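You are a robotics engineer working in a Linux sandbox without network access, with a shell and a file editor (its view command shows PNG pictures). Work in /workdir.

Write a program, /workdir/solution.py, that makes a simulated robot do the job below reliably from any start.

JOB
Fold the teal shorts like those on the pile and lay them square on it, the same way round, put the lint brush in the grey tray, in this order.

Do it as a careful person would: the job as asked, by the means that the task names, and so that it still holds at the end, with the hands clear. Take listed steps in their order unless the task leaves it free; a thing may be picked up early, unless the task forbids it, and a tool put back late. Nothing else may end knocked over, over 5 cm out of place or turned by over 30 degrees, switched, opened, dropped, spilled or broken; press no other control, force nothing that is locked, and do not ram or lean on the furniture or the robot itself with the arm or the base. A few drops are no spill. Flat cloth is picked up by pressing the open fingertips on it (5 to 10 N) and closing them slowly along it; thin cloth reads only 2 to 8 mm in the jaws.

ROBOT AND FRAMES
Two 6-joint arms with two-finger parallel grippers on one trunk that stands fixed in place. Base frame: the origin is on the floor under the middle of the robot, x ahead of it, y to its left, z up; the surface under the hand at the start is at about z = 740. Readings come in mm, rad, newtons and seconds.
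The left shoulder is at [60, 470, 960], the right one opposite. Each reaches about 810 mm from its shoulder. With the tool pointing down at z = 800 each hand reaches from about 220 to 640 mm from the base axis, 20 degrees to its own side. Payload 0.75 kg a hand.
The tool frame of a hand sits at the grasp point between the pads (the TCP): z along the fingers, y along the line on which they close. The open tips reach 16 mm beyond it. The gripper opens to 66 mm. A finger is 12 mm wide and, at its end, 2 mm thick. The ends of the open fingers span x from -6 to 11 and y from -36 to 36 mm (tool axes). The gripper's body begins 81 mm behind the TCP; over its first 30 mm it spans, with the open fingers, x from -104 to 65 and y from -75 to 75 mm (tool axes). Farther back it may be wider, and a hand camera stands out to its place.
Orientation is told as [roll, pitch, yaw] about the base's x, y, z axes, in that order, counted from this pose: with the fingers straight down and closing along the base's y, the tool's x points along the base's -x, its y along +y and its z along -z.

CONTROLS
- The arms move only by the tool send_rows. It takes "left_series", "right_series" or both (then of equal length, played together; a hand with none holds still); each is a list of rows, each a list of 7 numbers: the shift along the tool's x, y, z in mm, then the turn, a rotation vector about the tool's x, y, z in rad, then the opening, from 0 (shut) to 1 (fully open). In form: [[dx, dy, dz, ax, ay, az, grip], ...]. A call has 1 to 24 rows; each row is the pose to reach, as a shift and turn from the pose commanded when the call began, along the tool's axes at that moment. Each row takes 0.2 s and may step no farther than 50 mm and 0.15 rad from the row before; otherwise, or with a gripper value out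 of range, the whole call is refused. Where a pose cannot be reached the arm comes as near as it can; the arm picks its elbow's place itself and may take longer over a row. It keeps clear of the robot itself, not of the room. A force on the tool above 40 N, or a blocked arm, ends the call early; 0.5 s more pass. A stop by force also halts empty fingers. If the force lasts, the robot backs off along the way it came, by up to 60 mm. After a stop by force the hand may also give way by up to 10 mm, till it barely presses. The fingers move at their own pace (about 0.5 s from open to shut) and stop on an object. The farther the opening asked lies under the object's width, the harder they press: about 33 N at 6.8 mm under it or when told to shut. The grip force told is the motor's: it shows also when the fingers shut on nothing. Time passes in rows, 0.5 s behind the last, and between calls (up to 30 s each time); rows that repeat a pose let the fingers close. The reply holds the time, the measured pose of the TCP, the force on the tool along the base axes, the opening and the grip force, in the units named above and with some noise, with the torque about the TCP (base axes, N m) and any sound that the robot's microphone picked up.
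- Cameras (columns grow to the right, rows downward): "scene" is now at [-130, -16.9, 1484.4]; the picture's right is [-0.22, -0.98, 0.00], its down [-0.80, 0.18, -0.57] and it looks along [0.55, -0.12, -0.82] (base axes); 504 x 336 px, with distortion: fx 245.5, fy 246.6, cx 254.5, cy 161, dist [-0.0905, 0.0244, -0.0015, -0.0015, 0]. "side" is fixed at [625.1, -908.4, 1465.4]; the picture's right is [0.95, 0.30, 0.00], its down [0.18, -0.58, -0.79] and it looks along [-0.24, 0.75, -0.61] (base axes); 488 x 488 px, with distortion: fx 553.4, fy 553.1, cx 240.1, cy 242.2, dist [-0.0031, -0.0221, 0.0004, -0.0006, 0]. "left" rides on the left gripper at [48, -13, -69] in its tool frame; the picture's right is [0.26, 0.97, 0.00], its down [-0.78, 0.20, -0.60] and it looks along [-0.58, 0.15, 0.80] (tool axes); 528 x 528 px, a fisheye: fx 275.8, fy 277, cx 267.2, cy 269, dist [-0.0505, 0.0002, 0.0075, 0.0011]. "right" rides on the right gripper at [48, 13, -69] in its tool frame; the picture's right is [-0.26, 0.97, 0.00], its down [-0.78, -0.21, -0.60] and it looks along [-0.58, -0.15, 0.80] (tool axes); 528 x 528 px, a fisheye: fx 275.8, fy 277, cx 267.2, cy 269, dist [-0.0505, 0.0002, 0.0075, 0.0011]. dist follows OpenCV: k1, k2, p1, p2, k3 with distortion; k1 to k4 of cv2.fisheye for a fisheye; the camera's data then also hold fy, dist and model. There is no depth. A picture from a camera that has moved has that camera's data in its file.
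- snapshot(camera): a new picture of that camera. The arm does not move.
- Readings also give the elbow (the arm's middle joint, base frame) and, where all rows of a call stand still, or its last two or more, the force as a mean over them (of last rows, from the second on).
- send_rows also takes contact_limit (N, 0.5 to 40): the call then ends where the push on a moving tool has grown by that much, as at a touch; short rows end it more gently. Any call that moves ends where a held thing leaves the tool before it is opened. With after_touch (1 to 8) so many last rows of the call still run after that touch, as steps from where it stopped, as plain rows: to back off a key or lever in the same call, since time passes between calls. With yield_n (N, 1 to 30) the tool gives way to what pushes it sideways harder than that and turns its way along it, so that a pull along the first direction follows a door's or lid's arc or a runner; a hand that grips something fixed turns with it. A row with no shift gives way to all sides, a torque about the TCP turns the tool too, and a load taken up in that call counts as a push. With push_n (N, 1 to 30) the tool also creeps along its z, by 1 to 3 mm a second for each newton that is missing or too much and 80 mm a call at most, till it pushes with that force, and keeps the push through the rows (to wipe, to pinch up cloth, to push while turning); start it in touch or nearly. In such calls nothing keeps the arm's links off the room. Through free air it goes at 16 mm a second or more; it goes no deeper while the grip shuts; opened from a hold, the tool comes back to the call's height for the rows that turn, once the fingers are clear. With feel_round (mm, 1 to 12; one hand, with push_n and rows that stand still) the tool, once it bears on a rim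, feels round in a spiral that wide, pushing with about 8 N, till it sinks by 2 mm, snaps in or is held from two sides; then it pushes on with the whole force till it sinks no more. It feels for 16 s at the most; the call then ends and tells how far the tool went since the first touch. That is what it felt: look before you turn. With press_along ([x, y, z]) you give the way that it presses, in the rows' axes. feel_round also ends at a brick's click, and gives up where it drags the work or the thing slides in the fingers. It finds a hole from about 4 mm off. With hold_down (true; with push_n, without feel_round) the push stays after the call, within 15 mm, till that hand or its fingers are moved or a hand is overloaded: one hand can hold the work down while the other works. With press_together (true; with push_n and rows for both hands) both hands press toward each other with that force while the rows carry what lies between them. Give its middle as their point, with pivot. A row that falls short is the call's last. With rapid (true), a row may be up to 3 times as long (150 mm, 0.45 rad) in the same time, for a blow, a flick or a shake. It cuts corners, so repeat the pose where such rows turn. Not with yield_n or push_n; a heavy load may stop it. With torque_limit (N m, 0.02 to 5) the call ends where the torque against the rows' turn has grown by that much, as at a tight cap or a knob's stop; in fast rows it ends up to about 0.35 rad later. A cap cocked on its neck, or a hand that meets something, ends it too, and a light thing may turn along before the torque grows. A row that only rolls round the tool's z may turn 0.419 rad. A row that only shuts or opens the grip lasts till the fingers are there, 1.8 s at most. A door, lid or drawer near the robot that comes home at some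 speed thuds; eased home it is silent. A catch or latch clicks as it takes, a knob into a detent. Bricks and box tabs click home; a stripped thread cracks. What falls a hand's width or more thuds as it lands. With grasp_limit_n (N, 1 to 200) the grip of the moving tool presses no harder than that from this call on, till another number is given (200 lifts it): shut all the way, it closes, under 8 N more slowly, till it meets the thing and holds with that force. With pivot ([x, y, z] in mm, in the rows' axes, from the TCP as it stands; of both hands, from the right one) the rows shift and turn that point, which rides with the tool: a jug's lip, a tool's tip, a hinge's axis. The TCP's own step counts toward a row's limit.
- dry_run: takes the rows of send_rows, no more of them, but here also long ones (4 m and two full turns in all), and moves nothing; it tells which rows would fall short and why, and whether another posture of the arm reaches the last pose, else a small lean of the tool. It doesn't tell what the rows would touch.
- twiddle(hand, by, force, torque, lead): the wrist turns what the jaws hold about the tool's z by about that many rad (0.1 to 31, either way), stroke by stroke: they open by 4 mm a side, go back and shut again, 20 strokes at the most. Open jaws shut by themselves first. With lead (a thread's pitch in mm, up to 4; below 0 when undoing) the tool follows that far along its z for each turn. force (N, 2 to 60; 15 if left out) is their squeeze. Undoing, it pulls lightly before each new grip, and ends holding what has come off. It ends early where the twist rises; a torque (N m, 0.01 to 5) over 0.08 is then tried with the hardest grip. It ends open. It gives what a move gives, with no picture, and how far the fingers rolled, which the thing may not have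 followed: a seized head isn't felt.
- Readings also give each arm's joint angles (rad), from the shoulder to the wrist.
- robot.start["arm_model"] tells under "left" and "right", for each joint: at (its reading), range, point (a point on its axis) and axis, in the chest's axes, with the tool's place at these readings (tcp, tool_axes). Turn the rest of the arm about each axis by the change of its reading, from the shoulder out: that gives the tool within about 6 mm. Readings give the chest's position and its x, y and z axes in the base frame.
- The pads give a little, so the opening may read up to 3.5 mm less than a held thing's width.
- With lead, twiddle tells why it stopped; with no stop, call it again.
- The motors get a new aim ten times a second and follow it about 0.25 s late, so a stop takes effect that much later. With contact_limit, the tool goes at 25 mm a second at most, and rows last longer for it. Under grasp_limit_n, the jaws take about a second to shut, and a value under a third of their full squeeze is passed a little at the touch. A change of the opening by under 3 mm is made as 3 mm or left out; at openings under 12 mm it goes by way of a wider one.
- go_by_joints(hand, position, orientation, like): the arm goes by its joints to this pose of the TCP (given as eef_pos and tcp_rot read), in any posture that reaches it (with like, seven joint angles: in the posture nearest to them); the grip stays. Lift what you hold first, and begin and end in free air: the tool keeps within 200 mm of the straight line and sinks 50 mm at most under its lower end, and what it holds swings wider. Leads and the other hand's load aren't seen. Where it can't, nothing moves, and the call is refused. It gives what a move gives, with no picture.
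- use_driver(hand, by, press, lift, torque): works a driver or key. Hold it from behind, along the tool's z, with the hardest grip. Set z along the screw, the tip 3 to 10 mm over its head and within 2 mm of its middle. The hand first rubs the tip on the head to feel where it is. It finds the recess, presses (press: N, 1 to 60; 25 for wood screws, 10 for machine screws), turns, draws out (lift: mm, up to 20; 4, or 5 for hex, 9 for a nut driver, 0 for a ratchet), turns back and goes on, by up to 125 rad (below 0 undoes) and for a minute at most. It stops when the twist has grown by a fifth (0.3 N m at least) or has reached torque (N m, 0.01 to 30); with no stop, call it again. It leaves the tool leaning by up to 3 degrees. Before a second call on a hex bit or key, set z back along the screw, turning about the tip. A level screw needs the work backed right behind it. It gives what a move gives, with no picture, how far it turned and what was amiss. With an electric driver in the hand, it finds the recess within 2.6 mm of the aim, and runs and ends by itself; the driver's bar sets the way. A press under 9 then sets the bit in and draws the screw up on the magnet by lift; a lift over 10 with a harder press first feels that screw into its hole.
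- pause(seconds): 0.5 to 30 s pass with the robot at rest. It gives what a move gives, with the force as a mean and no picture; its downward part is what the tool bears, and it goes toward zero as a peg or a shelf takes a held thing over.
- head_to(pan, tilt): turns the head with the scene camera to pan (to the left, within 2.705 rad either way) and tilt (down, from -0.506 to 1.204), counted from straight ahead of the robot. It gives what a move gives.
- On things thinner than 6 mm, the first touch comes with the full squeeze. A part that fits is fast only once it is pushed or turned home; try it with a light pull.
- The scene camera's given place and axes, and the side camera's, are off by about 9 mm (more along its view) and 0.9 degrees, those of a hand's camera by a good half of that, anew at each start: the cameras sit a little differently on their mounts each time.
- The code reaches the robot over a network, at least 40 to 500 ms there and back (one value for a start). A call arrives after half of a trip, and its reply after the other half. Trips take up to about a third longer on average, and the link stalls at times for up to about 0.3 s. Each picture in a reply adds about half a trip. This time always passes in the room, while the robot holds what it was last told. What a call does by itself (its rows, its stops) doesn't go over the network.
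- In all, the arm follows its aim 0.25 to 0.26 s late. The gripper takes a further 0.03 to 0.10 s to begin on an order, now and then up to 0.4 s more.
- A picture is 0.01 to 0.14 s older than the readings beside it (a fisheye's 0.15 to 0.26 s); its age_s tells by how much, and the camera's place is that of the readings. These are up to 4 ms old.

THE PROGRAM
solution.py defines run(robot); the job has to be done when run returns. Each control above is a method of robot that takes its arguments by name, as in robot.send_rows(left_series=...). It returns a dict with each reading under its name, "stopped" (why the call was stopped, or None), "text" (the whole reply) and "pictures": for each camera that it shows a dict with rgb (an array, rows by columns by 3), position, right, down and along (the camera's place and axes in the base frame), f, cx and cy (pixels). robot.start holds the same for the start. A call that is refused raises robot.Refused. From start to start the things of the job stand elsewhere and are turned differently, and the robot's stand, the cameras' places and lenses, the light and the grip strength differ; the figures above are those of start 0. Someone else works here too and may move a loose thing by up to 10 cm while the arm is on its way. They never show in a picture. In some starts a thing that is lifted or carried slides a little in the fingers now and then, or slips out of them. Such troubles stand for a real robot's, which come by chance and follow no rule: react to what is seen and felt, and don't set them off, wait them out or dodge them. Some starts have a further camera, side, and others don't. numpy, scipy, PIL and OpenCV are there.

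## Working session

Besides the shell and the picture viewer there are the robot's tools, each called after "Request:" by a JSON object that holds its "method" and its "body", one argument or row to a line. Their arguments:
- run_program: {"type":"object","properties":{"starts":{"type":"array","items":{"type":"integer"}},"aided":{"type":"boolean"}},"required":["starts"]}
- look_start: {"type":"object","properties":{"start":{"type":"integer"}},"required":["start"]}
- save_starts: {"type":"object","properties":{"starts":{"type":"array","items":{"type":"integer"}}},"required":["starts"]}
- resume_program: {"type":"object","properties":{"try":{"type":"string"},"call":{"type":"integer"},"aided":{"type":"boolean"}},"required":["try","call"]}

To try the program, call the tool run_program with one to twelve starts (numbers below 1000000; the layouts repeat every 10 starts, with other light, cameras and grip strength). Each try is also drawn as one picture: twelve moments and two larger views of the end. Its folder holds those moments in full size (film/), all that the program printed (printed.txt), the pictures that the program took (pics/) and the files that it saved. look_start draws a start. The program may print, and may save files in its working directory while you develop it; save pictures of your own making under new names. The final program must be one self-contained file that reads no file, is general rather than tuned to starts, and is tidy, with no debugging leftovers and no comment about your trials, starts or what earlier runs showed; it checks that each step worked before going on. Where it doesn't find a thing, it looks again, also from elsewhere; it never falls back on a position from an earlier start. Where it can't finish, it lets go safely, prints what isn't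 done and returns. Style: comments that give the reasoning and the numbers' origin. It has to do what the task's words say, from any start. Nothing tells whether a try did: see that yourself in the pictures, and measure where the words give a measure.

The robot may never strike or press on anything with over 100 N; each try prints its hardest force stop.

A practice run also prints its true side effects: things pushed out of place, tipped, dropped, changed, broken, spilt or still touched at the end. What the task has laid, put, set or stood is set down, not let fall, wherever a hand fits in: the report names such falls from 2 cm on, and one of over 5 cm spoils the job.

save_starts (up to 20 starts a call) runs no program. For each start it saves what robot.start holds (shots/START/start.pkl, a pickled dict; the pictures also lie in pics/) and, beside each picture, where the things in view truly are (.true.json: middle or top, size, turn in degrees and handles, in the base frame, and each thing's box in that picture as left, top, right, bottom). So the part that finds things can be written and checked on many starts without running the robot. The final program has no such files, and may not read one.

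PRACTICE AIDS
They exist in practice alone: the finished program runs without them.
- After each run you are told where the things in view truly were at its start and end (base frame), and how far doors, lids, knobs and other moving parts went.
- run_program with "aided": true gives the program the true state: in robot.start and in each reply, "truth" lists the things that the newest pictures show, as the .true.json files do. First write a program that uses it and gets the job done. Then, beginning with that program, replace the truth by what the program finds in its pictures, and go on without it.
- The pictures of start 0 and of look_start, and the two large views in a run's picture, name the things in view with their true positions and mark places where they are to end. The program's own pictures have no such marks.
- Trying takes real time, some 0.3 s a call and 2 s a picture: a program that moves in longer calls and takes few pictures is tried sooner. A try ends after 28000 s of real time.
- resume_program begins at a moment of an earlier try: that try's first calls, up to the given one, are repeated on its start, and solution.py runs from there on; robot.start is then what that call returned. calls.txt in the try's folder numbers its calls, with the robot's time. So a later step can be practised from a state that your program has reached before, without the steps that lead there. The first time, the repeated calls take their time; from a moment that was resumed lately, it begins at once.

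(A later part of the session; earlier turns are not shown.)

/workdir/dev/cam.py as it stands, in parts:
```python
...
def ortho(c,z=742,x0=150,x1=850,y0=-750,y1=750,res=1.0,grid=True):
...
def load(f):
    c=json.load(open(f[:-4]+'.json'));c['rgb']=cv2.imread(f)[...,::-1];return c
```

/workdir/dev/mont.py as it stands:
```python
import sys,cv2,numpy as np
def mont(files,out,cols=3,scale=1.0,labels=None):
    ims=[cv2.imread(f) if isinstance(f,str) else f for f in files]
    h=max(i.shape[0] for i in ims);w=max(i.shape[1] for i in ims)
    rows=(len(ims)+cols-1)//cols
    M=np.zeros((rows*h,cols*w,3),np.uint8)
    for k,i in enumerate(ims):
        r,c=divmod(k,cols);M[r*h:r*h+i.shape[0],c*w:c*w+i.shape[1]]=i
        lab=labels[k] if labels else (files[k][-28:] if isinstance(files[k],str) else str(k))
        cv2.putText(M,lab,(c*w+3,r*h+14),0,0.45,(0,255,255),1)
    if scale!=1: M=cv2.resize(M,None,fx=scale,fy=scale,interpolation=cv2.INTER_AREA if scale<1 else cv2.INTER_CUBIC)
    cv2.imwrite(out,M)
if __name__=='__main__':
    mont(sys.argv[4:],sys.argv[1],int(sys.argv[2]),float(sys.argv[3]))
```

View /workdir/dev/m.png

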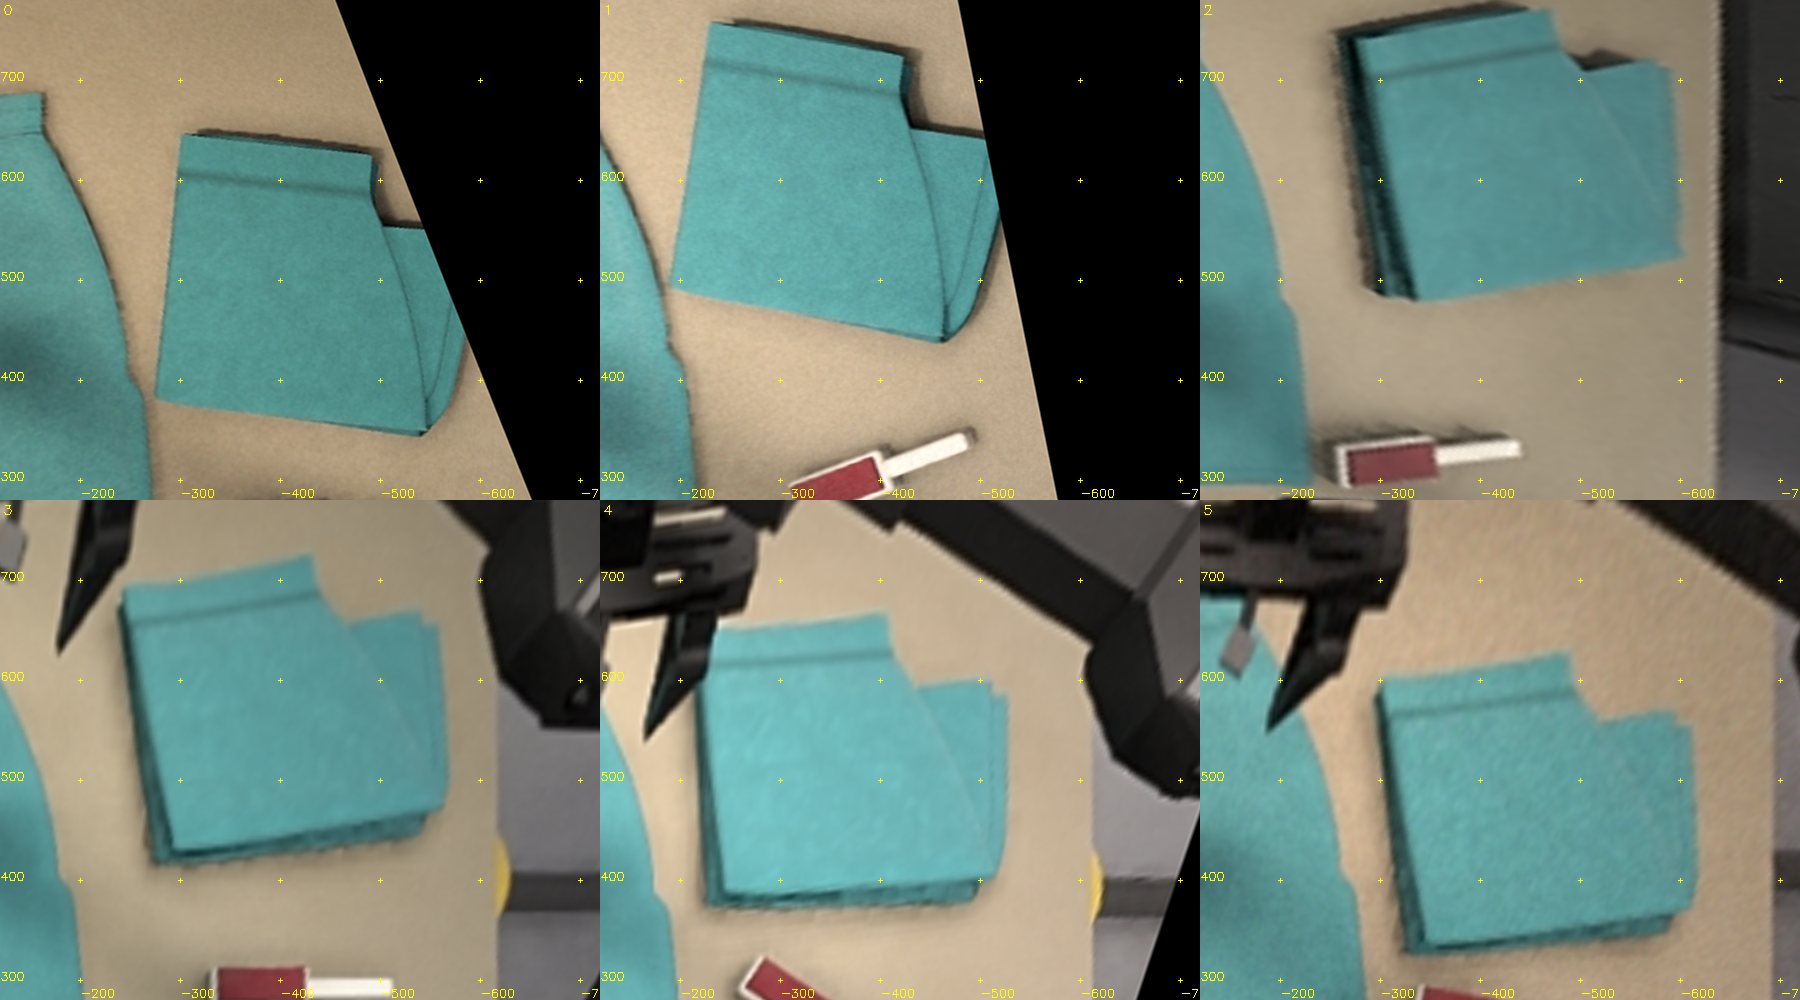

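View /workdir/dev/m2.png

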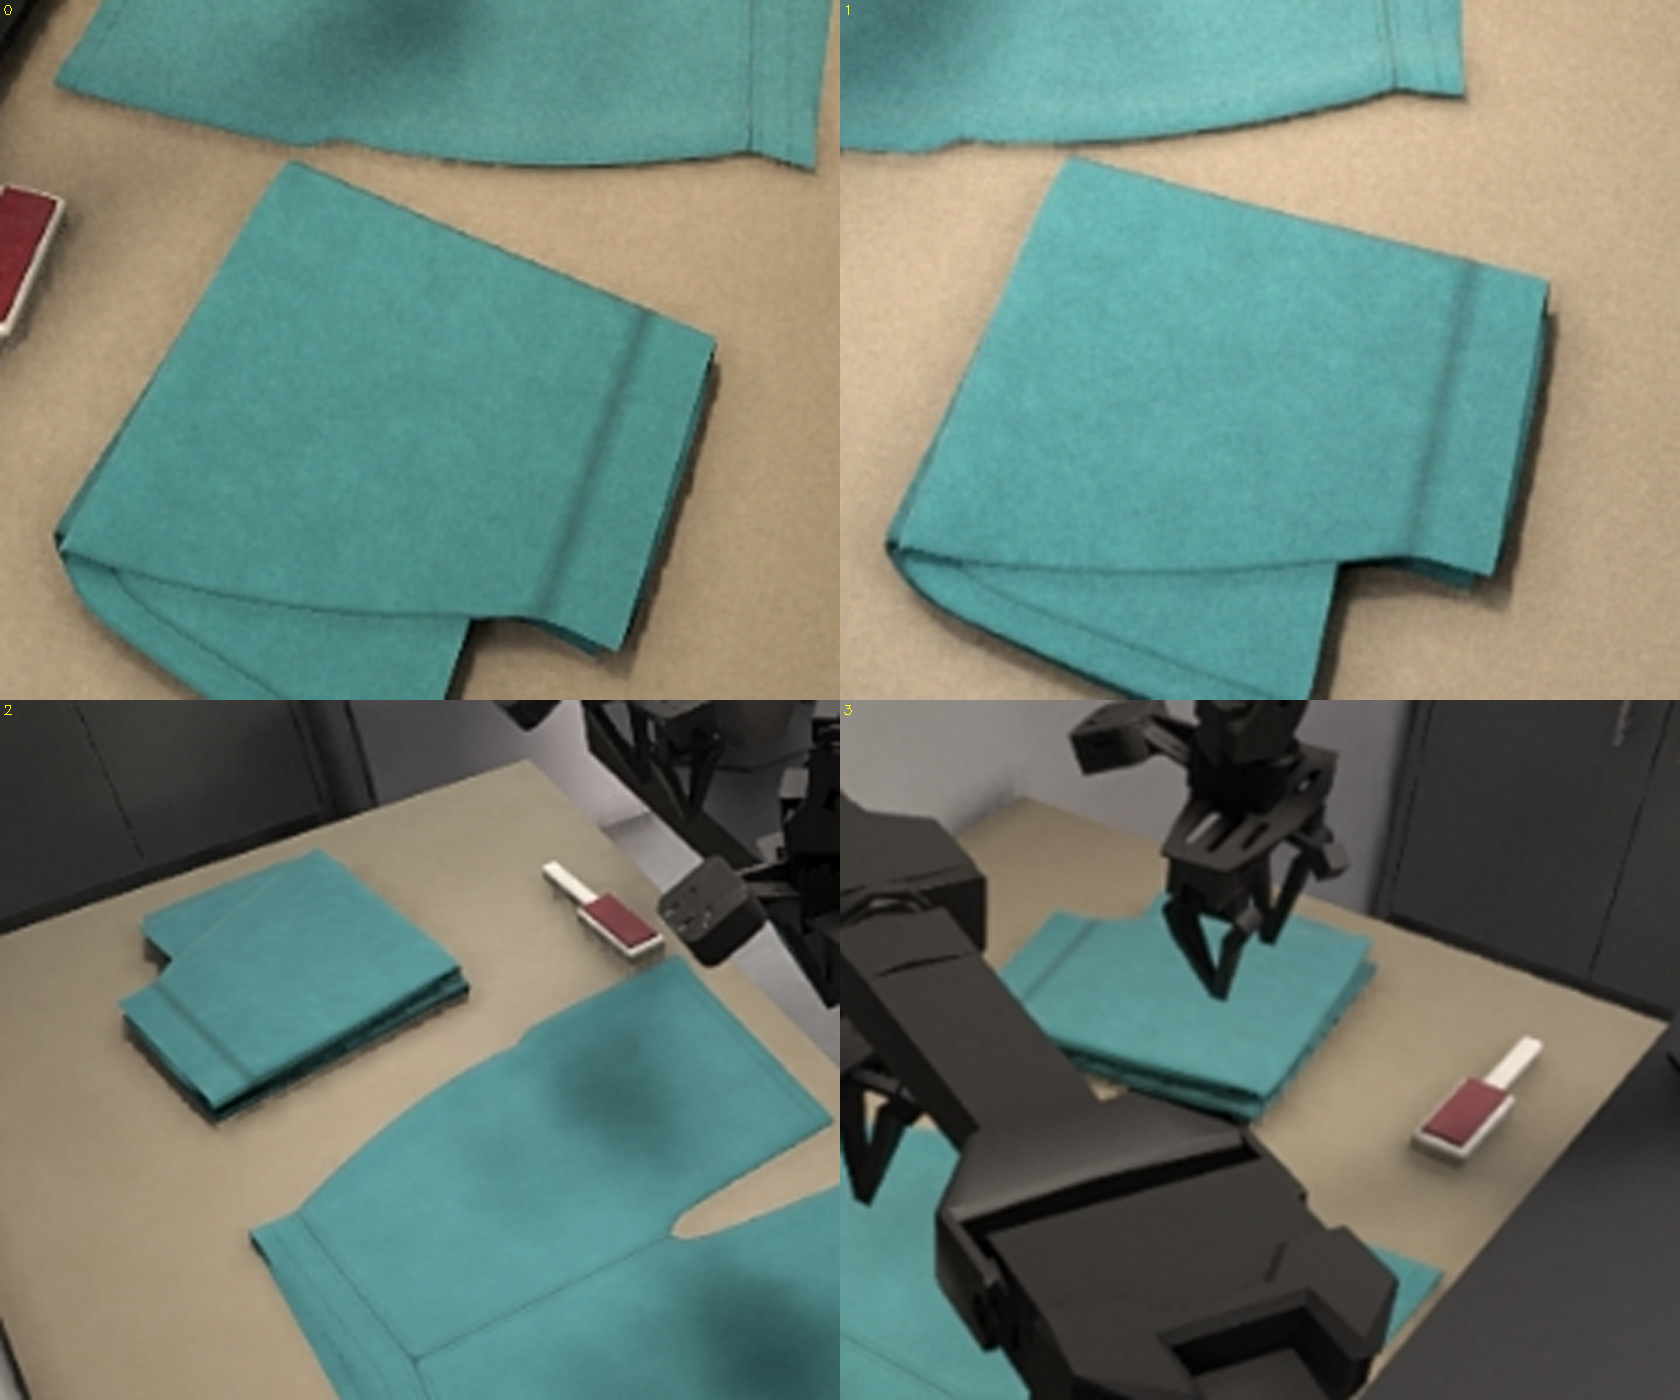

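Request:
{"method": "look_start", "body": {
  "start": 6
}}

```text
t: 0.0
left_eef_pos: [367.6, 197.0, 1008.8]
left_tcp_rot: [0.012, 0.012, -0.004]
left_contact_force: [-0.2, 0.1, -0.8]
left_ft_torque: [-0.01, -0.02, 0.04]
left_width: 65.9
left_finger_force: 0.0
left_joint angles: [0.726, 0.195, 0.0, 1.491, 0.0, 1.475, 0.723]
left_elbow: [147.0, 392.2, 1243.1]
right_eef_pos: [340.3, -90.4, 1007.6]
right_tcp_rot: [-0.014, 0.009, 0.004]
right_contact_force: [0.2, 0.3, -0.8]
right_ft_torque: [0.05, -0.01, 0.03]
right_width: 65.9
right_finger_force: 0.0
right_joint angles: [0.935, 0.415, 0.0, 1.164, 0.0, 1.578, 0.93]
right_elbow: [164.0, -329.2, 1210.0]
chest position: [0.2, 0.1, 960.0]
chest axes: [[1.0, -0.0004, 0.0], [0.0004, 1.0, 0.0], [0.0, 0.0, 1.0]]
head pan, tilt: [-0.103, 1.173]
pictures: runs/002_start6/pics/000_scene.png, runs/002_start6/pics/000_right.png, runs/002_start6/pics/000_left.png, runs/002_start6/pics/000_side.png
```

```bash
cd /workdir; cat > dev/lib0.py <<'E'
import numpy as np, cv2, pickle, time
from scipy.spatial.transform import Rotation as Rot, Slerp
np.set_printoptions(precision=1,suppress=True,linewidth=200)
R0=np.diag([-1.,1,-1])
def rpy2R(r): return Rot.from_euler('xyz',r).as_matrix()@R0
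def R2rpy(R): return Rot.from_matrix(R@R0).as_euler('xyz')
def tool(yaw=0,tilt=0):
    "yaw deg; tilt deg: fingers lean toward the yaw heading"
    return Rot.from_euler('z',yaw,degrees=True).as_matrix()@Rot.from_euler('y',-tilt,degrees=True).as_matrix()@R0
class Bot:
    def __init__(s,robot):
        s.r=robot;s.last=robot.start;s.n=0
        s.cmd={h:[s.pos(h),s.rot(h)] for h in('left','right')}
        s.g={h:min(1,s.last[h+'_width']/66) for h in('left','right')}
    def pos(s,h): return np.array(s.last[h+'_eef_pos'],float)
    def rot(s,h): return rpy2R(s.last[h+'_tcp_rot'])
    def force(s,h): return np.array(s.last[h+'_contact_force'],float)
    def log(s,tag=''):
        L=s.last
        print(f"[{L['t']:.1f}] {tag} stop={L['stopped']}")
        for h in s.cmd:
            print('   ',h[0],s.pos(h),'err',s.pos(h)-s.cmd[h][0],'rerr',np.degrees(Rot.from_matrix(s.rot(h)@s.cmd[h][1].T).as_rotvec()),'F',s.force(h),'w',L[h+'_width'],L[h+'_finger_force'])
    def rows(s,paths,**kw):
        n=len(next(iter(paths.values())))
        for a in range(0,n,24):
            args={}
            for h,P in paths.items():
                p0,Q0=s.cmd[h]
                args[h+'_series']=[[*map(float,Q0.T@(p-p0)),*map(float,Rot.from_matrix(Q0.T@R).as_rotvec()),float(g)] for p,R,g in P[a:a+24]]
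            s.last=s.r.send_rows(**args,**kw)
            for h,P in paths.items():
                p,R,g=P[a:a+24][-1];s.cmd[h]=[np.array(p,float),R];s.g[h]=g
                if s.last['stopped'] or 'push_n' in kw: s.cmd[h][0]=s.pos(h)
            if s.last['stopped']: break
        return s.last
    def go(s,step=40,rstep=.13,n=1,kw={},**T):
        "T: hand -> (p,R,g) or list of such; None keeps"
        T={h:(v if isinstance(v,list) else [v]) for h,v in T.items()}
        cur={h:(*s.cmd[h],s.g[h]) for h in T};paths={h:[] for h in T}
        for k in range(len(next(iter(T.values())))):
            nx={h:tuple(c if v is None else v for v,c in zip(T[h][k],cur[h])) for h in T}
            m=n
            for h in T:
                m=max(m,int(np.ceil(np.linalg.norm(np.array(nx[h][0])-cur[h][0])/step)),int(np.ceil(Rot.from_matrix(cur[h][1].T@nx[h][1]).magnitude()/rstep)))
            for h in T:
                rv=Rot.from_matrix(cur[h][1].T@nx[h][1]).as_rotvec()
                for i in range(1,m+1):
                    f=i/m
                    paths[h].append((cur[h][0]+f*(np.array(nx[h][0],float)-cur[h][0]),cur[h][1]@Rot.from_rotvec(f*rv).as_matrix(),cur[h][2]+f*(nx[h][2]-cur[h][2])))
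                cur[h]=(np.array(nx[h][0],float),nx[h][1],nx[h][2])
        return s.rows(paths,**kw)
    def snap(s,*cams):
        for c in cams:
            s.last=s.r.snapshot(camera=c)
            for t in s.last.get('truth',[]) if c==cams[0] else []:
                if t['name']=='teal shorts': print('   truth',{k:v for k,v in t.items() if k!='box'})
        return s.last['pictures'][cams[-1]]
E
cat > dev/e1.py <<'E'
def run(robot):
    b=Bot(robot)
    print(robot.start['truth'])
    t0=time.time()
    r=b.go(left=((300,520,1000),tool(0),1),right=((420,-440,980),tool(0),1));b.log('park');print(r['text'],r.keys(),r['pictures'].keys(),time.time()-t0)
    r=robot.head_to(pan=-0.1,tilt=0.9);print(r['text'],r['pictures'].keys())
    b.snap('scene','right');print(b.last['text'],b.last['truth'])
    b.go(right=((260,-200,790),tool(0),.6));b.log('above')
    b.snap('right')
    r=b.go(right=((260,-200,740),None,None),step=5,kw=dict(contact_limit=5));b.log('touch');print(r['text'])
    b.snap('right')
    r=b.go(right=(None,None,None),n=4,kw=dict(push_n=7));b.log('press');print(r['text'])
    r=b.go(right=(None,None,0),n=10,kw=dict(push_n=7));b.log('pinch');print(r['text'])
    b.snap('right','side')
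    b.go(right=((260,-200,800),None,None),step=15);b.log('lift')
    b.snap('side','right')
    b.go(right=((280,-130,900),None,None),step=20);b.log('lift')
    b.snap('side','right','scene')
    b.go(right=((320,-50,1000),None,None),step=20);b.log('lift')
    b.snap('side','scene')
    print(time.time()-t0)
E
cat dev/lib0.py dev/e1.py > solution.py
```

```text
(no output)
```

Request:
{"method": "run_program", "body": {
  "starts": [6],
  "aided": true
}}

```text
start 6: the program ran to its end; ended at 24 s after 22 calls; force stops 0; side effects: spare pair is still touched; picture: runs/003_start6/film.png
truly, at the start (base frame, mm): teal shorts middle [453.0, 60.0, 743.0], its own corners (two of the hem, then the upper outer ends) [[215.0, 377.0, 746.0], [215.0, -257.0, 746.0], [694.0, -139.0, 747.0], [694.0, 254.0, 751.0]], the middle of its top edge [695.0, 60.0, 742.0], 100% lying open; lint brush middle [250.0, -435.0, 751.0], turned -86.0 degrees; spare tray top [540.0, 489.0, 744.0], turned -68.0 degrees; grey tray middle [540.0, 489.0, 754.0], turned -68.0 degrees; folded teal shorts middle [500.0, -438.0, 764.0], turned -95.0 degrees
truly, at the end (base frame, mm): teal shorts middle [451.0, 71.0, 771.0], its own corners (two of the hem, then the upper outer ends) [[218.0, 376.0, 745.0], [272.0, -84.0, 945.0], [678.0, -144.0, 767.0], [686.0, 244.0, 750.0]], the middle of its top edge [686.0, 49.0, 742.0], 80% lying open; lint brush middle [250.0, -435.0, 751.0], turned -86.0 degrees; spare tray top [540.0, 489.0, 744.0], turned -68.0 degrees; grey tray middle [540.0, 489.0, 754.0], turned -68.0 degrees
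ght_mean force: [-1.98, -2.37, 9.87]
right_ft_torque: [0.06, 0.0, -0.01]
right_width: 2.3
right_finger_force: 16.9
right_joint angles: [0.934, 0.421, 0.0, 2.152, 0.007, 0.548, 0.925]
right_elbow: [165.0, -328.0, 1209.0]
right joints allow a turn about the tool's z of: [2.094, -4.014]
chest position: [0.1, 0.1, 960.0]
chest axes: [[1.0, 0.0, 0.0001], [0.0, 1.0, 0.0], [-0.0001, 0.0, 1.0]]
head pan, tilt: [-0.098, 0.901]
   truth {'name': 'teal shorts', 'centre': [453.0, 60.0, 743.0], 'corners': [[219.0, -230.0, 755.0], [695.0, -139.0, 745.0], [694.0, 255.0, 750.0], [216.0, 378.0, 745.0]], 'top_z': 758.0, 'own_corners': [[216.0, 378.0, 745.0], [219.0, -230.0, 755.0], [695.0, -139.0, 745.0], [694.0, 255.0, 750.0]], 'lies_open': 1.0, 'neck': [695.0, 60.0, 742.0]}
[19.4] lift stop=None
    l [300.2 519.3 998.9] err [ 0.2 -0.7 -1.1] rerr [-0.5  0.3 -0.2] F [-0.1  0.4 -0.4] w 65.9 0.1
    r [ 259.  -201.7  791.8] err [-1.  -1.7 -8.2] rerr [ 0.4 -0.  -0. ] F [ 4.5  6.7 -6.1] w 2.3 17.4
   truth {'name': 'teal shorts', 'centre': [448.0, 53.0, 744.0], 'corners': [[212.0, -234.0, 755.0], [687.0, -145.0, 746.0], [688.0, 247.0, 750.0], [218.0, 376.0, 745.0]], 'top_z': 793.0, 'own_corners': [[218.0, 376.0, 745.0], [212.0, -234.0, 755.0], [687.0, -145.0, 746.0], [688.0, 247.0, 750.0]], 'lies_open': 0.99, 'neck': [688.0, 52.0, 742.0]}
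[21.6] lift stop=None
    l [300.1 519.3 998.9] err [ 0.1 -0.7 -1.1] rerr [-0.5  0.3 -0.2] F [-0.6 -0.4 -0.2] w 65.9 0.0
    r [ 276.1 -139.   887.2] err [ -3.9  -9.  -12.8] rerr [-0.5  0.5 -0.1] F [-1.2 -2.8 -4.9] w 2.3 18.1
   truth {'name': 'teal shorts', 'centre': [447.0, 57.0, 751.0], 'corners': [[213.0, -164.0, 753.0], [684.0, -149.0, 746.0], [686.0, 244.0, 750.0], [218.0, 376.0, 745.0]], 'top_z': 890.0, 'own_corners': [[218.0, 376.0, 745.0], [226.0, -153.0, 836.0], [684.0, -149.0, 746.0], [686.0, 244.0, 750.0]], 'lies_open': 0.93, 'neck': [686.0, 50.0, 742.0]}
[24.2] lift stop=None
    l [300.  519.2 998.9] err [ 0.  -0.8 -1.1] rerr [-0.5  0.3 -0.2] F [ 0.1 -0.4  0.8] w 65.9 0.0
    r [318.7 -58.8 992.5] err [-1.3 -8.8 -7.5] rerr [ 0.1  0.1 -0.2] F [ -6.6 -10.   -4.6] w 2.3 17.3
   truth {'name': 'teal shorts', 'centre': [451.0, 71.0, 771.0], 'corners': [[678.0, -144.0, 767.0], [686.0, 244.0, 750.0], [218.0, 376.0, 745.0], [212.0, -58.0, 765.0]], 'top_z': 996.0, 'own_corners': [[218.0, 376.0, 745.0], [272.0, -84.0, 944.0], [678.0, -144.0, 767.0], [686.0, 244.0, 750.0]], 'lies_open': 0.8, 'neck': [686.0, 49.0, 742.0]}
141.0436589717865
```

```bash
cd /workdir; ls runs/003_start6 runs/003_start6/pics; cat runs/003_start6/calls.txt | cut -c1-200; head -c 9000 runs/003_start6/printed.txt
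```

```text
runs/003_start6:
calls.txt
film
film.png
pics
printed.txt
solution.py

runs/003_start6/pics:
000_left.json
000_left.png
000_right.json
000_right.png
000_scene.json
000_scene.png
000_side.json
000_side.png
003_scene.json
003_scene.png
004_right.json
004_right.png
006_right.json
006_right.png
009_right.json
009_right.png
013_right.json
013_right.png
014_side.json
014_side.png
016_side.json
016_side.png
017_right.json
017_right.png
019_side.json
019_side.png
020_right.json
020_right.png
021_scene.json
021_scene.png
023_side.json
023_side.png
024_scene.json
024_scene.png
1 2.4 s send_rows
2 3.7 s head_to
3 3.7 s snapshot
4 3.9 s snapshot
5 6.4 s send_rows
6 6.5 s snapshot
7 9.0 s send_rows
8 9.1 s snapshot
9 10.5 s send_rows
10 18.1 s send_rows
11 18.1 s snapshot
12 18.2 s snapshot
13 19.4 s send_rows
14 19.5 s snapshot
15 19.6 s snapshot
16 21.6 s send_rows
17 21.7 s snapshot
18 22.0 s snapshot
19 22.1 s snapshot
20 24.2 s send_rows
21 24.3 s snapshot
22 24.4 s snapshot
[{'name': 'teal shorts', 'centre': [453.0, 60.0, 743.0], 'corners': [[215.0, -257.0, 746.0], [694.0, -139.0, 747.0], [694.0, 254.0, 751.0], [215.0, 377.0, 746.0]], 'top_z': 758.0, 'own_corners': [[215.0, 377.0, 746.0], [215.0, -257.0, 746.0], [694.0, -139.0, 747.0], [694.0, 254.0, 751.0]], 'lies_open': 1.0, 'neck': [695.0, 60.0, 742.0]}, {'name': 'lint brush', 'centre': [250.0, -435.0, 751.0], 'size': [185.0, 46.0, 22.0], 'yaw': -86.0, 'tilt': 0, 'foot_top_z': [740.0, 762.0]}, {'name': 'spare tray', 'top': [540.0, 489.0, 744.0], 'size': [94.0, 234.0], 'yaw': -68.0}, {'name': 'grey tray', 'centre': [540.0, 489.0, 754.0], 'size': [100.0, 240.0, 28.0], 'yaw': -68.0, 'tilt': 0, 'foot_top_z': [740.0, 768.0]}, {'name': 'folded teal shorts', 'centre': [500.0, -438.0, 764.0], 'size': [317.0, 278.0, 16.0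], 'yaw': -95.0, 'tilt': 0, 'foot_top_z': [756.0, 772.0]}]
[2.4] park stop=None
    l [300.8 519.4 999.2] err [ 0.8 -0.6 -0.8] rerr [-0.4  0.3 -0.1] F [6.6 1.3 2.4] w 65.9 0.1
    r [ 418.6 -440.   980.2] err [-1.4  0.   0.2] rerr [ 0.6  0.2 -0.3] F [-2.3 -0.3  2.1] w 65.9 0.0
t: 2.4
left_eef_pos: [300.8, 519.4, 999.2]
left_tcp_rot: [-0.007, 0.005, -0.002]
left_contact_force: [6.6, 1.3, 2.4]
left_ft_torque: [0.03, 0.14, -0.01]
left_width: 65.9
left_finger_force: 0.1
left_joint angles: [-0.208, -0.347, 0.0, 2.131, 0.005, 1.365, -0.211]
left_elbow: [15.0, 461.0, 1262.1]
right_eef_pos: [418.6, -440.0, 980.2]
right_tcp_rot: [0.01, 0.004, -0.005]
right_contact_force: [-2.3, -0.3, 2.1]
right_ft_torque: [-0.11, 0.24, 0.02]
right_width: 65.9
right_finger_force: 0.0
right_joint angles: [0.079, 0.038, 0.0, 1.794, 0.01, 1.312, 0.08]
right_elbow: [131.0, -463.9, 1258.0]
left joints allow a turn about the tool's z of: [2.793, -3.142]
right joints allow a turn about the tool's z of: [2.967, -3.142]
chest position: [0.2, 0.1, 960.0]
chest axes: [[1.0, 0.0, 0.0], [0.0, 1.0, 0.0], [0.0, 0.0, 1.0]]
head pan, tilt: [-0.103, 1.173] dict_keys(['stopped', 'text', 't', 'left_eef_pos', 'left_tcp_rot', 'left_contact_force', 'left_ft_torque', 'left_width', 'left_finger_force', 'left_joint angles', 'left_elbow', 'right_eef_pos', 'right_tcp_rot', 'right_contact_force', 'right_ft_torque', 'right_width', 'right_finger_force', 'right_joint angles', 'right_elbow', "left joints allow a turn about the tool's z of", "right joints allow a turn about the tool's z of", 'chest position', 'chest axes', 'head pan, tilt', 'truth', 'pictures']) dict_keys([]) 1.8740715980529785
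t: 3.7
left_eef_pos: [300.6, 519.4, 999.1]
left_tcp_rot: [-0.007, 0.005, -0.002]
left_contact_force: [6.0, 1.0, 1.5]
left_ft_torque: [0.04, 0.12, 0.0]
left_width: 65.9
left_finger_force: 0.0
left_joint angles: [-0.208, -0.347, 0.0, 2.131, 0.005, 1.365, -0.211]
left_elbow: [15.0, 459.9, 1262.0]
right_eef_pos: [418.6, -439.9, 980.2]
right_tcp_rot: [0.01, 0.004, -0.005]
right_contact_force: [-3.0, -0.3, 1.1]
right_ft_torque: [-0.13, 0.22, 0.01]
right_width: 65.9
right_finger_force: 0.0
right_joint angles: [0.079, 0.038, 0.0, 1.794, 0.01, 1.312, 0.079]
right_elbow: [131.0, -463.9, 1258.0]
chest position: [0.2, 0.1, 960.0]
chest axes: [[1.0, 0.0, 0.0], [0.0, 1.0, 0.0], [0.0, 0.0, 1.0]]
head pan, tilt: [-0.098, 0.902] dict_keys([])
   truth {'name': 'teal shorts', 'centre': [453.0, 60.0, 743.0], 'corners': [[215.0, -257.0, 746.0], [694.0, -139.0, 747.0], [694.0, 254.0, 751.0], [215.0, 377.0, 746.0]], 'top_z': 758.0, 'own_corners': [[215.0, 377.0, 746.0], [215.0, -257.0, 746.0], [694.0, -139.0, 747.0], [694.0, 254.0, 751.0]], 'lies_open': 1.0, 'neck': [695.0, 60.0, 742.0]}
taken [{'name': 'teal shorts', 'centre': [453.0, 60.0, 743.0], 'corners': [[215.0, -257.0, 746.0], [694.0, -139.0, 747.0], [694.0, 254.0, 751.0], [215.0, 377.0, 746.0]], 'top_z': 758.0, 'own_corners': [[215.0, 377.0, 746.0], [215.0, -257.0, 746.0], [694.0, -139.0, 747.0], [694.0, 254.0, 751.0]], 'lies_open': 1.0, 'neck': [695.0, 60.0, 742.0]}, {'name': 'lint brush', 'centre': [250.0, -435.0, 751.0], 'size': [185.0, 46.0, 22.0], 'yaw': -86.0, 'tilt': 0, 'foot_top_z': [740.0, 762.0]}, {'name': 'spare tray', 'top': [540.0, 489.0, 744.0], 'size': [94.0, 234.0], 'yaw': -68.0}, {'name': 'folded teal shorts', 'centre': [500.0, -438.0, 764.0], 'size': [317.0, 278.0, 16.0], 'yaw': -95.0, 'tilt': 0, 'foot_top_z': [756.0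, 772.0]}, {'name': 'folded teal shorts', 'centre': [494.0, -432.0, 748.0], 'size': [317.0, 278.0, 16.0], 'yaw': -98.0, 'tilt': 0, 'foot_top_z': [740.0, 756.0]}, {'name': 'grey tray', 'centre': [540.0, 489.0, 754.0], 'size': [100.0, 240.0, 28.0], 'yaw': -68.0, 'tilt': 0, 'foot_top_z': [740.0, 768.0]}]
[6.4] above stop=None
    l [300.3 519.3 998.8] err [ 0.3 -0.7 -1.2] rerr [-0.4  0.3 -0.2] F [6.7 2.1 0.9] w 65.9 0.1
    r [ 256.3 -200.7  791.2] err [-3.7 -0.7  1.2] rerr [ 0.1 -0.2  0.1] F [-3.2 -5.4  2.8] w 39.9 0.1
   truth {'name': 'teal shorts', 'centre': [453.0, 60.0, 743.0], 'corners': [[215.0, -257.0, 746.0], [694.0, -139.0, 747.0], [694.0, 254.0, 751.0], [215.0, 377.0, 746.0]], 'top_z': 758.0, 'own_corners': [[215.0, 377.0, 746.0], [215.0, -257.0, 746.0], [694.0, -139.0, 747.0], [694.0, 254.0, 751.0]], 'lies_open': 1.0, 'neck': [695.0, 60.0, 742.0]}
[9.0] touch stop=stopped in row 9 (right hand): the force on the tool changed by as much as was asked; the commanded pose now lies on the row's line, as far along as the tool got
    l [300.6 519.5 998.7] err [ 0.6 -0.5 -1.3] rerr [-0.4  0.2 -0.2] F [ 1.6 -0.4  1.2] w 65.9 0.1
    r [ 260.7 -197.4  757.7] err [0. 0. 0.] rerr [ 0.3 -0.4  0.1] F [-0.6  0.1  1.7] w 39.1 0.0
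t: 9.0
left_eef_pos: [300.6, 519.5, 998.7]
left_tcp_rot: [-0.007, 0.003, -0.004]
left_contact_force: [1.6, -0.4, 1.2]
left_ft_torque: [0.04, 0.12, -0.02]
left_width: 65.9
left_finger_force: 0.1
left_joint angles: [-0.208, -0.349, 0.0, 2.135, 0.007, 1.361, -0.215]
left_elbow: [14.0, 460.0, 1261.9]
right_eef_pos: [260.7, -197.4, 757.7]
right_tcp_rot: [0.005, -0.007, 0.002]
right_contact_force: [-0.6, 0.1, 1.7]
right_ft_torque: [0.13, -0.06, -0.1]
right_width: 39.1
right_finger_force: 0.0
right_joint angles: [0.937, 0.415, 0.0, 2.159, -0.003, 0.559, 0.937]
right_elbow: [163.8, -328.0, 1209.9]
right joints allow a turn about the tool's z of: [2.094, -4.014]
chest position: [0.2, 0.2, 960.0]
chest axes: [[1.0, 0.0, 0.0001], [0.0, 1.0, -0.0001], [-0.0001, 0.0001, 1.0]]
head pan, tilt: [-0.098, 0.901]
stopped in row 9 (right hand): the force on the tool changed by as much as was asked; the commanded pose now lies on the row's line, as far along as the tool got
   truth {'name': 'teal shorts', 'centre': [453.0, 60.0, 742.0], 'corners': [[216.0, -256.0, 745.0], [695.0, -139.0, 746.0], [694.0, 255.0, 750.0], [215.0, 377.0, 745.0]], 'top_z': 758.0, 'own_corners': [[215.0, 377.0, 745.0], [216.0, -256.0, 745.0], [695.0, -139.0, 746.0], [694.0, 255.0, 750.0]], 'lies_open': 1.0, 'neck': [695.0, 60.0, 742.0]}
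[10.5] press stop=None
    l [300.5 519.5 998.7] err [ 0.5 -0.5 -1.3] rerr [-0.4  0.2 -0.2] F [ 1.2 -0.3 -0.2] w 65.9 0.1
    r [ 261.3 -196.4  757.4] err [0. 0. 0.] rerr [ 0.5 -0.4  0. ] F [-5.  -6.4 12.8] w 39.7 0.7
t: 10.5
left_eef_pos: [300.5, 519.5, 998.7]
left_tcp_rot: [-0.007, 0.003, -0.004]
left_contact_force: [1.2, -0.3, -0.2]
left_mean force: [0.07, -0.1, -0.23]
left_ft_torque: [0.13, -0.13, 0.0]
left_width: 65.9
left_finger_force: 0.1
left_joint angles: [-0.208, -0.349, 0.0, 2.135, 0.007, 1.361, -0.215]
left_elbow: [14.0, 460.0, 1261.9]
right_eef_pos: [261.3, -196.4, 757.4]
right_tcp_rot: [0.009, -0.007, 0.0]
right_contact_force: [-5.0, -6.4, 12.8]
right_mean force: [-4.18, -5.12, 12.34]
right_ft_torque: [-0.05, -0.14, 0.03]
right_width: 39.7
right_finger_force: 0.7
right_joint angles: [0.935, 0.417, 0.0, 2.157, 0.002, 0.557, 0.932]
right_elbow: [163.8, -328.0, 1209.9]
right joints allow a turn about the tool's z of: [2.094, -4.014]
chest position: [0.1, 0.1, 960.0]
chest axes: [[1.0, 0.0, 0.0001], [0.0, 1.0, 0.0], [-0.0001, 0.0, 1.0]]
head pan, tilt: [-0.098, 0.901]
[18.1] pinch stop=None
    l [300.2 519.3 998.9] err [ 0.2 -0.7 -1.1] rerr [-0.5  0.2 -0.2] F [-0.3  0.7  0.2] w 65.9 0.1
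    r [ 263.6 -194.   757. ] err [0. 0. 0.] rerr [ 1.1 -0.6  0.1] F [-1.2 -2.5 10.1] w 2.3 16.9
t: 18.1
left_eef_pos: [300.2, 519.3, 998.9]
left_tcp_rot: [-0.009, 0.003, -0.004]
left_contact_force: [-0.3, 0.7, 0.2]
left_mean force: [0.2, -0.1, -0.27]
left_ft_torque: [0.1, -0.1, 0.02]
left_width: 65.9
left_finger_force: 0.1
left_joint angles: [-0.208, -0.349, 0.0, 2.135, 0.007, 1.363, -0.215]
left_elbow: [14.0, 460.0, 1261.9]
right_eef_pos: [263.6, -194.0, 757.0]
right_tcp_rot: [0.019, -0.01, 0.002]
right_contact_force: [-1.2, -2.5, 10.1]
right_mean force: [-1.98, -2.37, 9.87]
right_ft_torque: [0.06, 0.0, -0.01]
right_width: 2.3
right_finger_force: 16.9
right_joint angles: [0.934, 0.421, 0.0, 2.152, 0.007, 0.548, 0.925]
right_elbow: [165.0, -328.0, 1209.0]
right joints allow a turn about the tool's z of: [2.094, -4.014]
chest position: [0.1, 0.1, 960.0]
chest axes: [[1.0, 0.0, 0.0001], [0.0, 1.0, 0.0], [-0.0001, 0.0, 1.0]]
head pan, tilt: [
```

View /workdir/runs/003_start6/film.png

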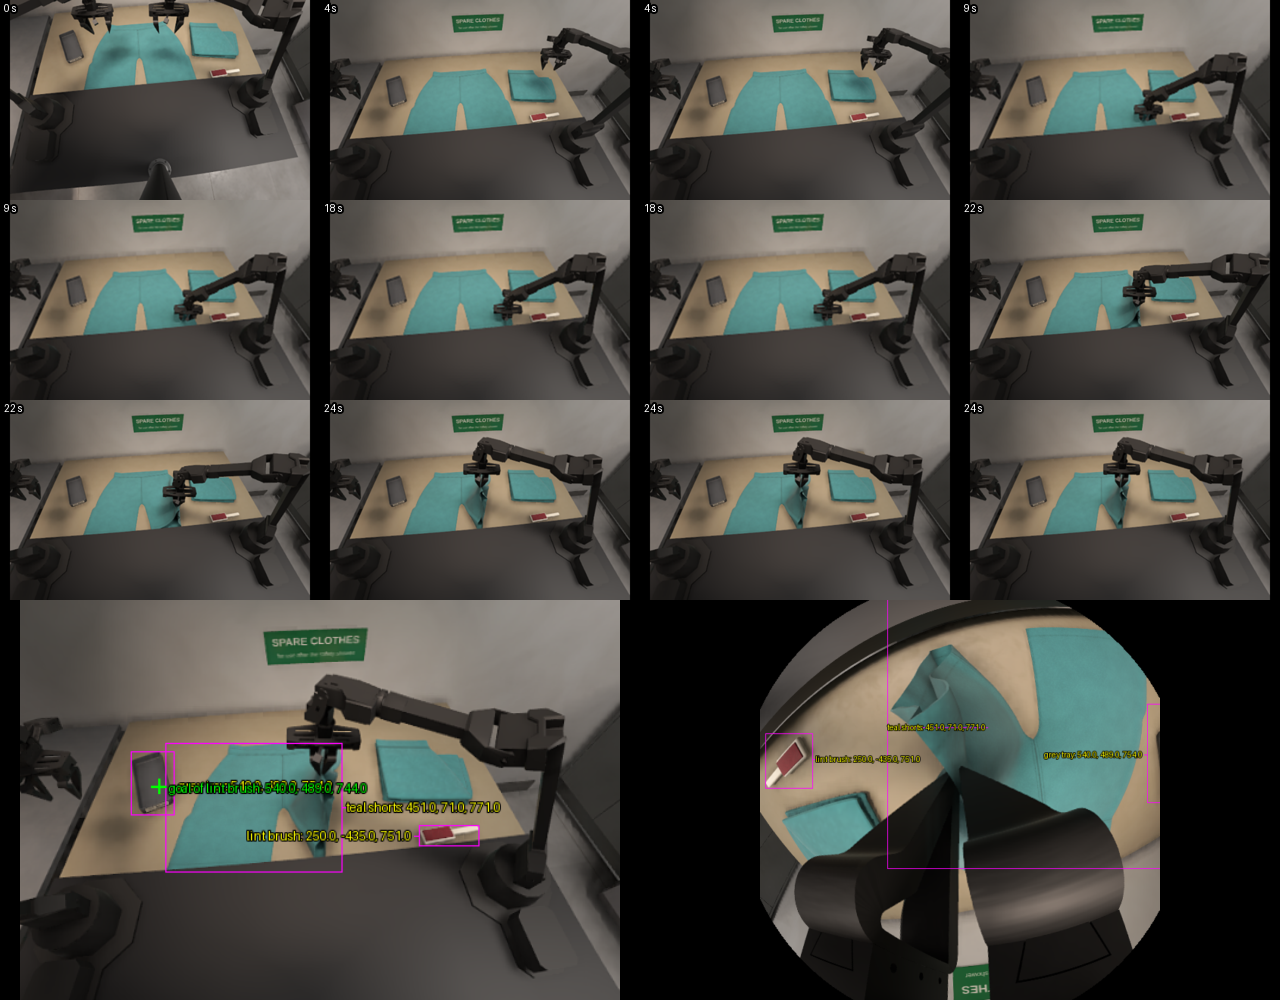

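```bash
cd /workdir; P=runs/003_start6/pics; python3 dev/mont.py dev/m.png 4 0.95 $P/003_scene.png $P/004_right.png $P/006_right.png $P/009_right.png $P/013_right.png $P/014_side.png $P/016_side.png $P/017_right.png $P/019_side.png $P/020_right.png $P/023_side.png $P/024_scene.png
```

```text
(no output)
```

View /workdir/dev/m.png

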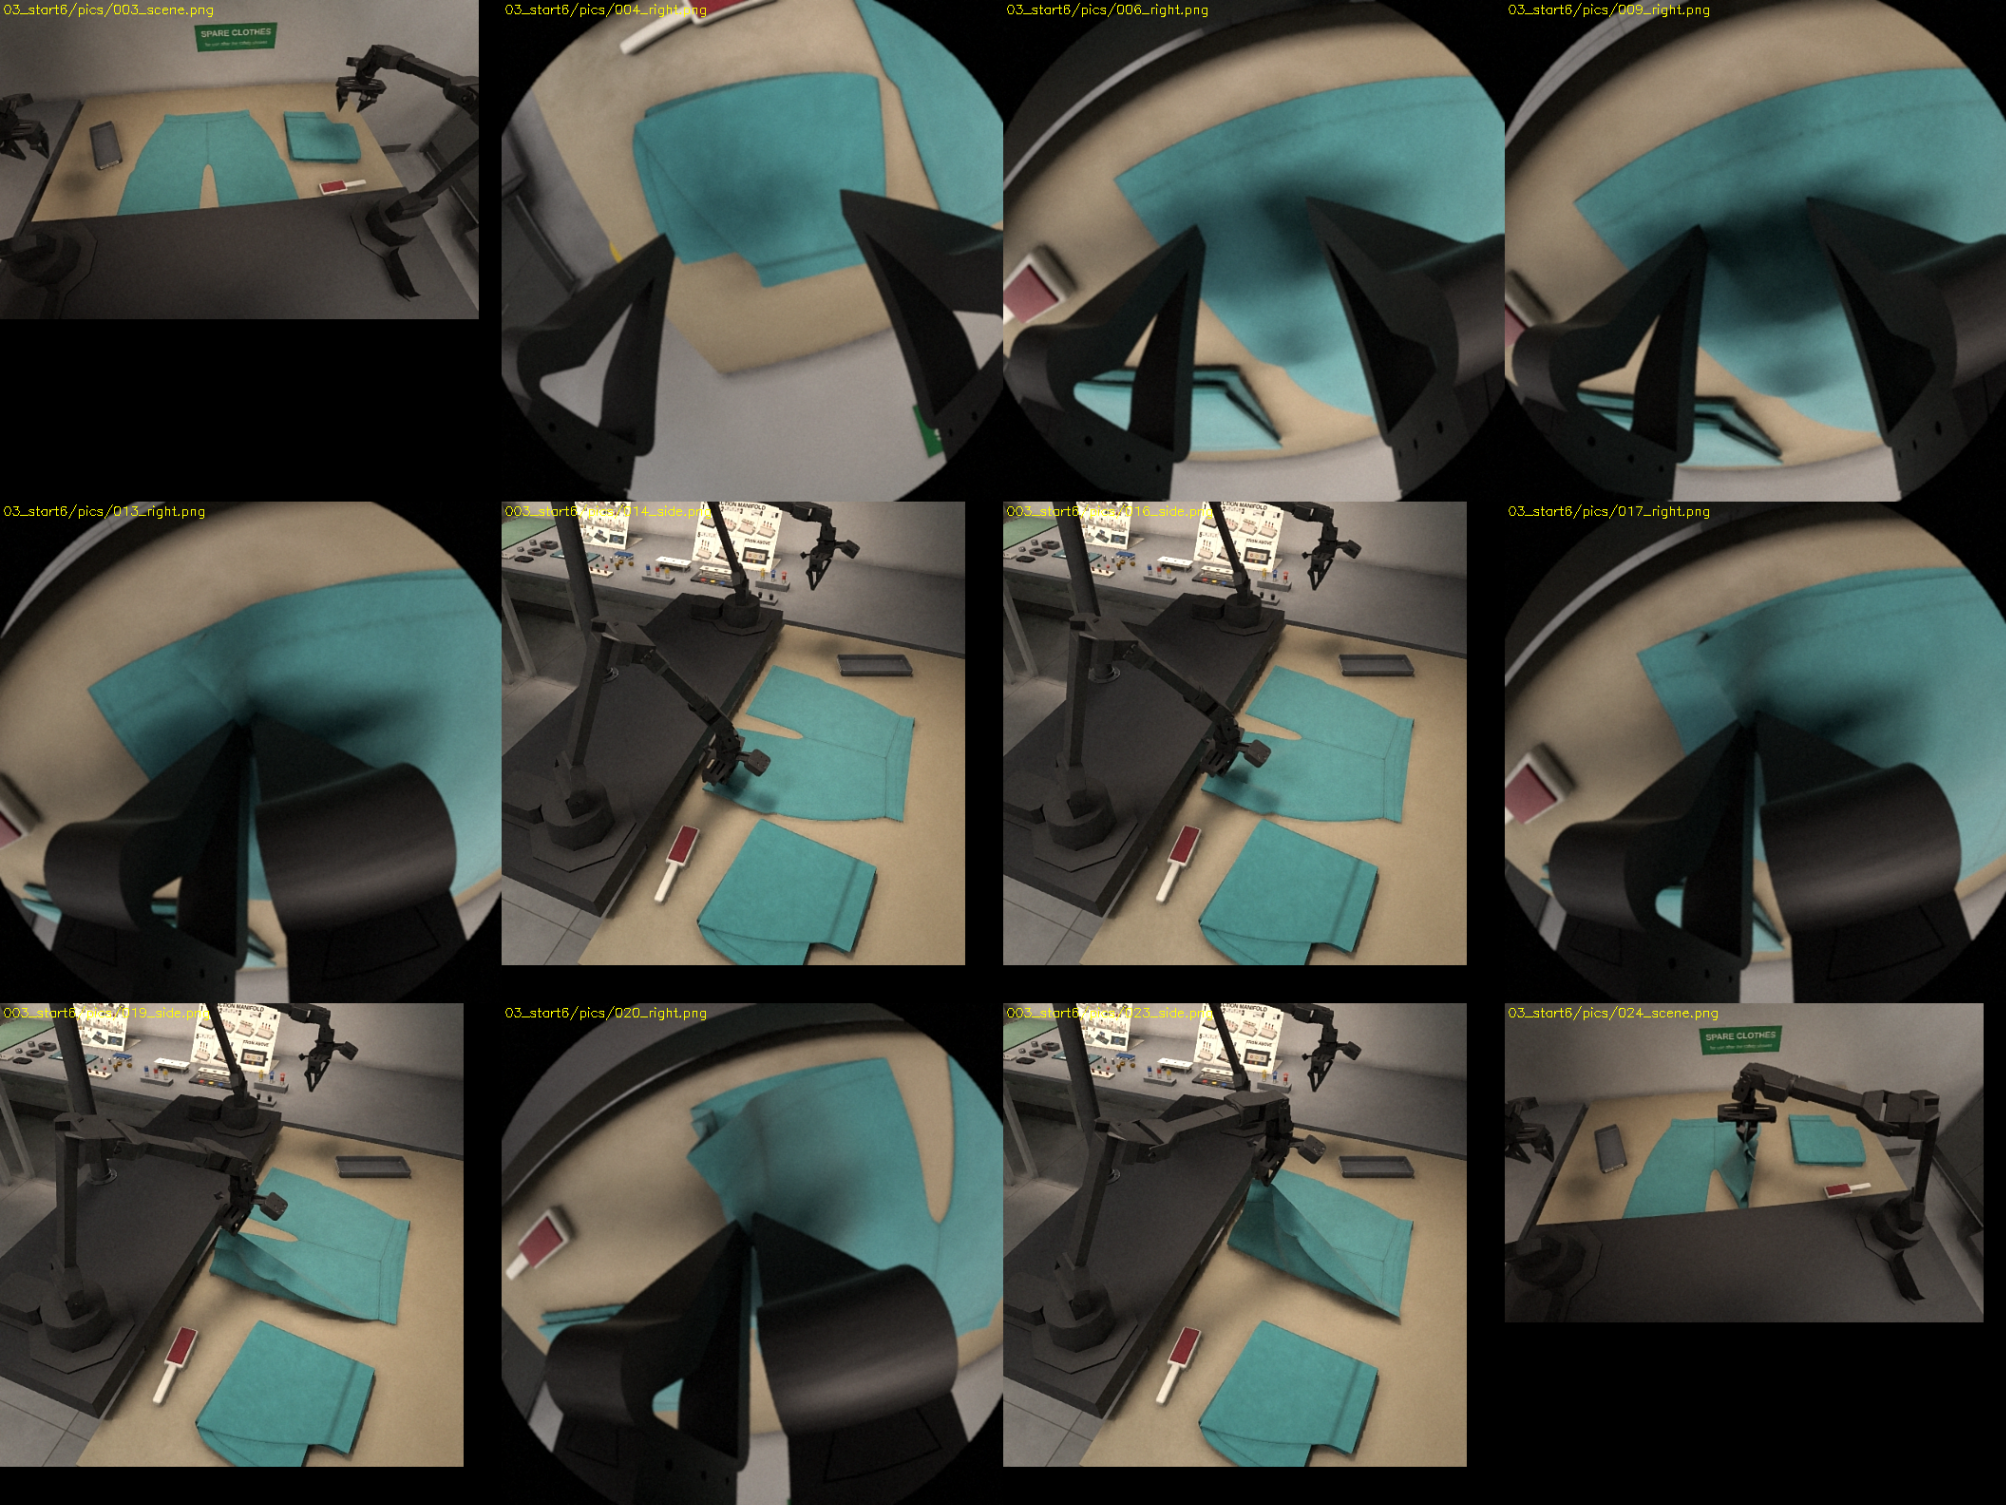

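```bash
cd /workdir/dev; which gcc g++ cc clang; python3 -c "import numba" ; pip list 2>/dev/null | head -30; python3 -c "
from cam import *
from mont import mont
ims=[]
for f in ['../runs/003_start6/pics/003_scene.png','../runs/003_start6/pics/000_side.png','../shots/3/pics/000_side.png','../shots/1/pics/000_side.png']:
    c=load(f);ims.append(ortho(c,742,50,1050,-800,800,1.7))
mont(ims,'m.png',2)
"
```

```text
which: no gcc in (/usr/local/sbin:/usr/local/bin:/usr/sbin:/usr/bin:/sbin:/bin)
which: no g++ in (/usr/local/sbin:/usr/local/bin:/usr/sbin:/usr/bin:/sbin:/bin)
which: no cc in (/usr/local/sbin:/usr/local/bin:/usr/sbin:/usr/bin:/sbin:/bin)
which: no clang in (/usr/local/sbin:/usr/local/bin:/usr/sbin:/usr/bin:/sbin:/bin)
Traceback (most recent call last):
  File "<string>", line 1, in <module>
    import numba
ModuleNotFoundError: No module named 'numba'
```

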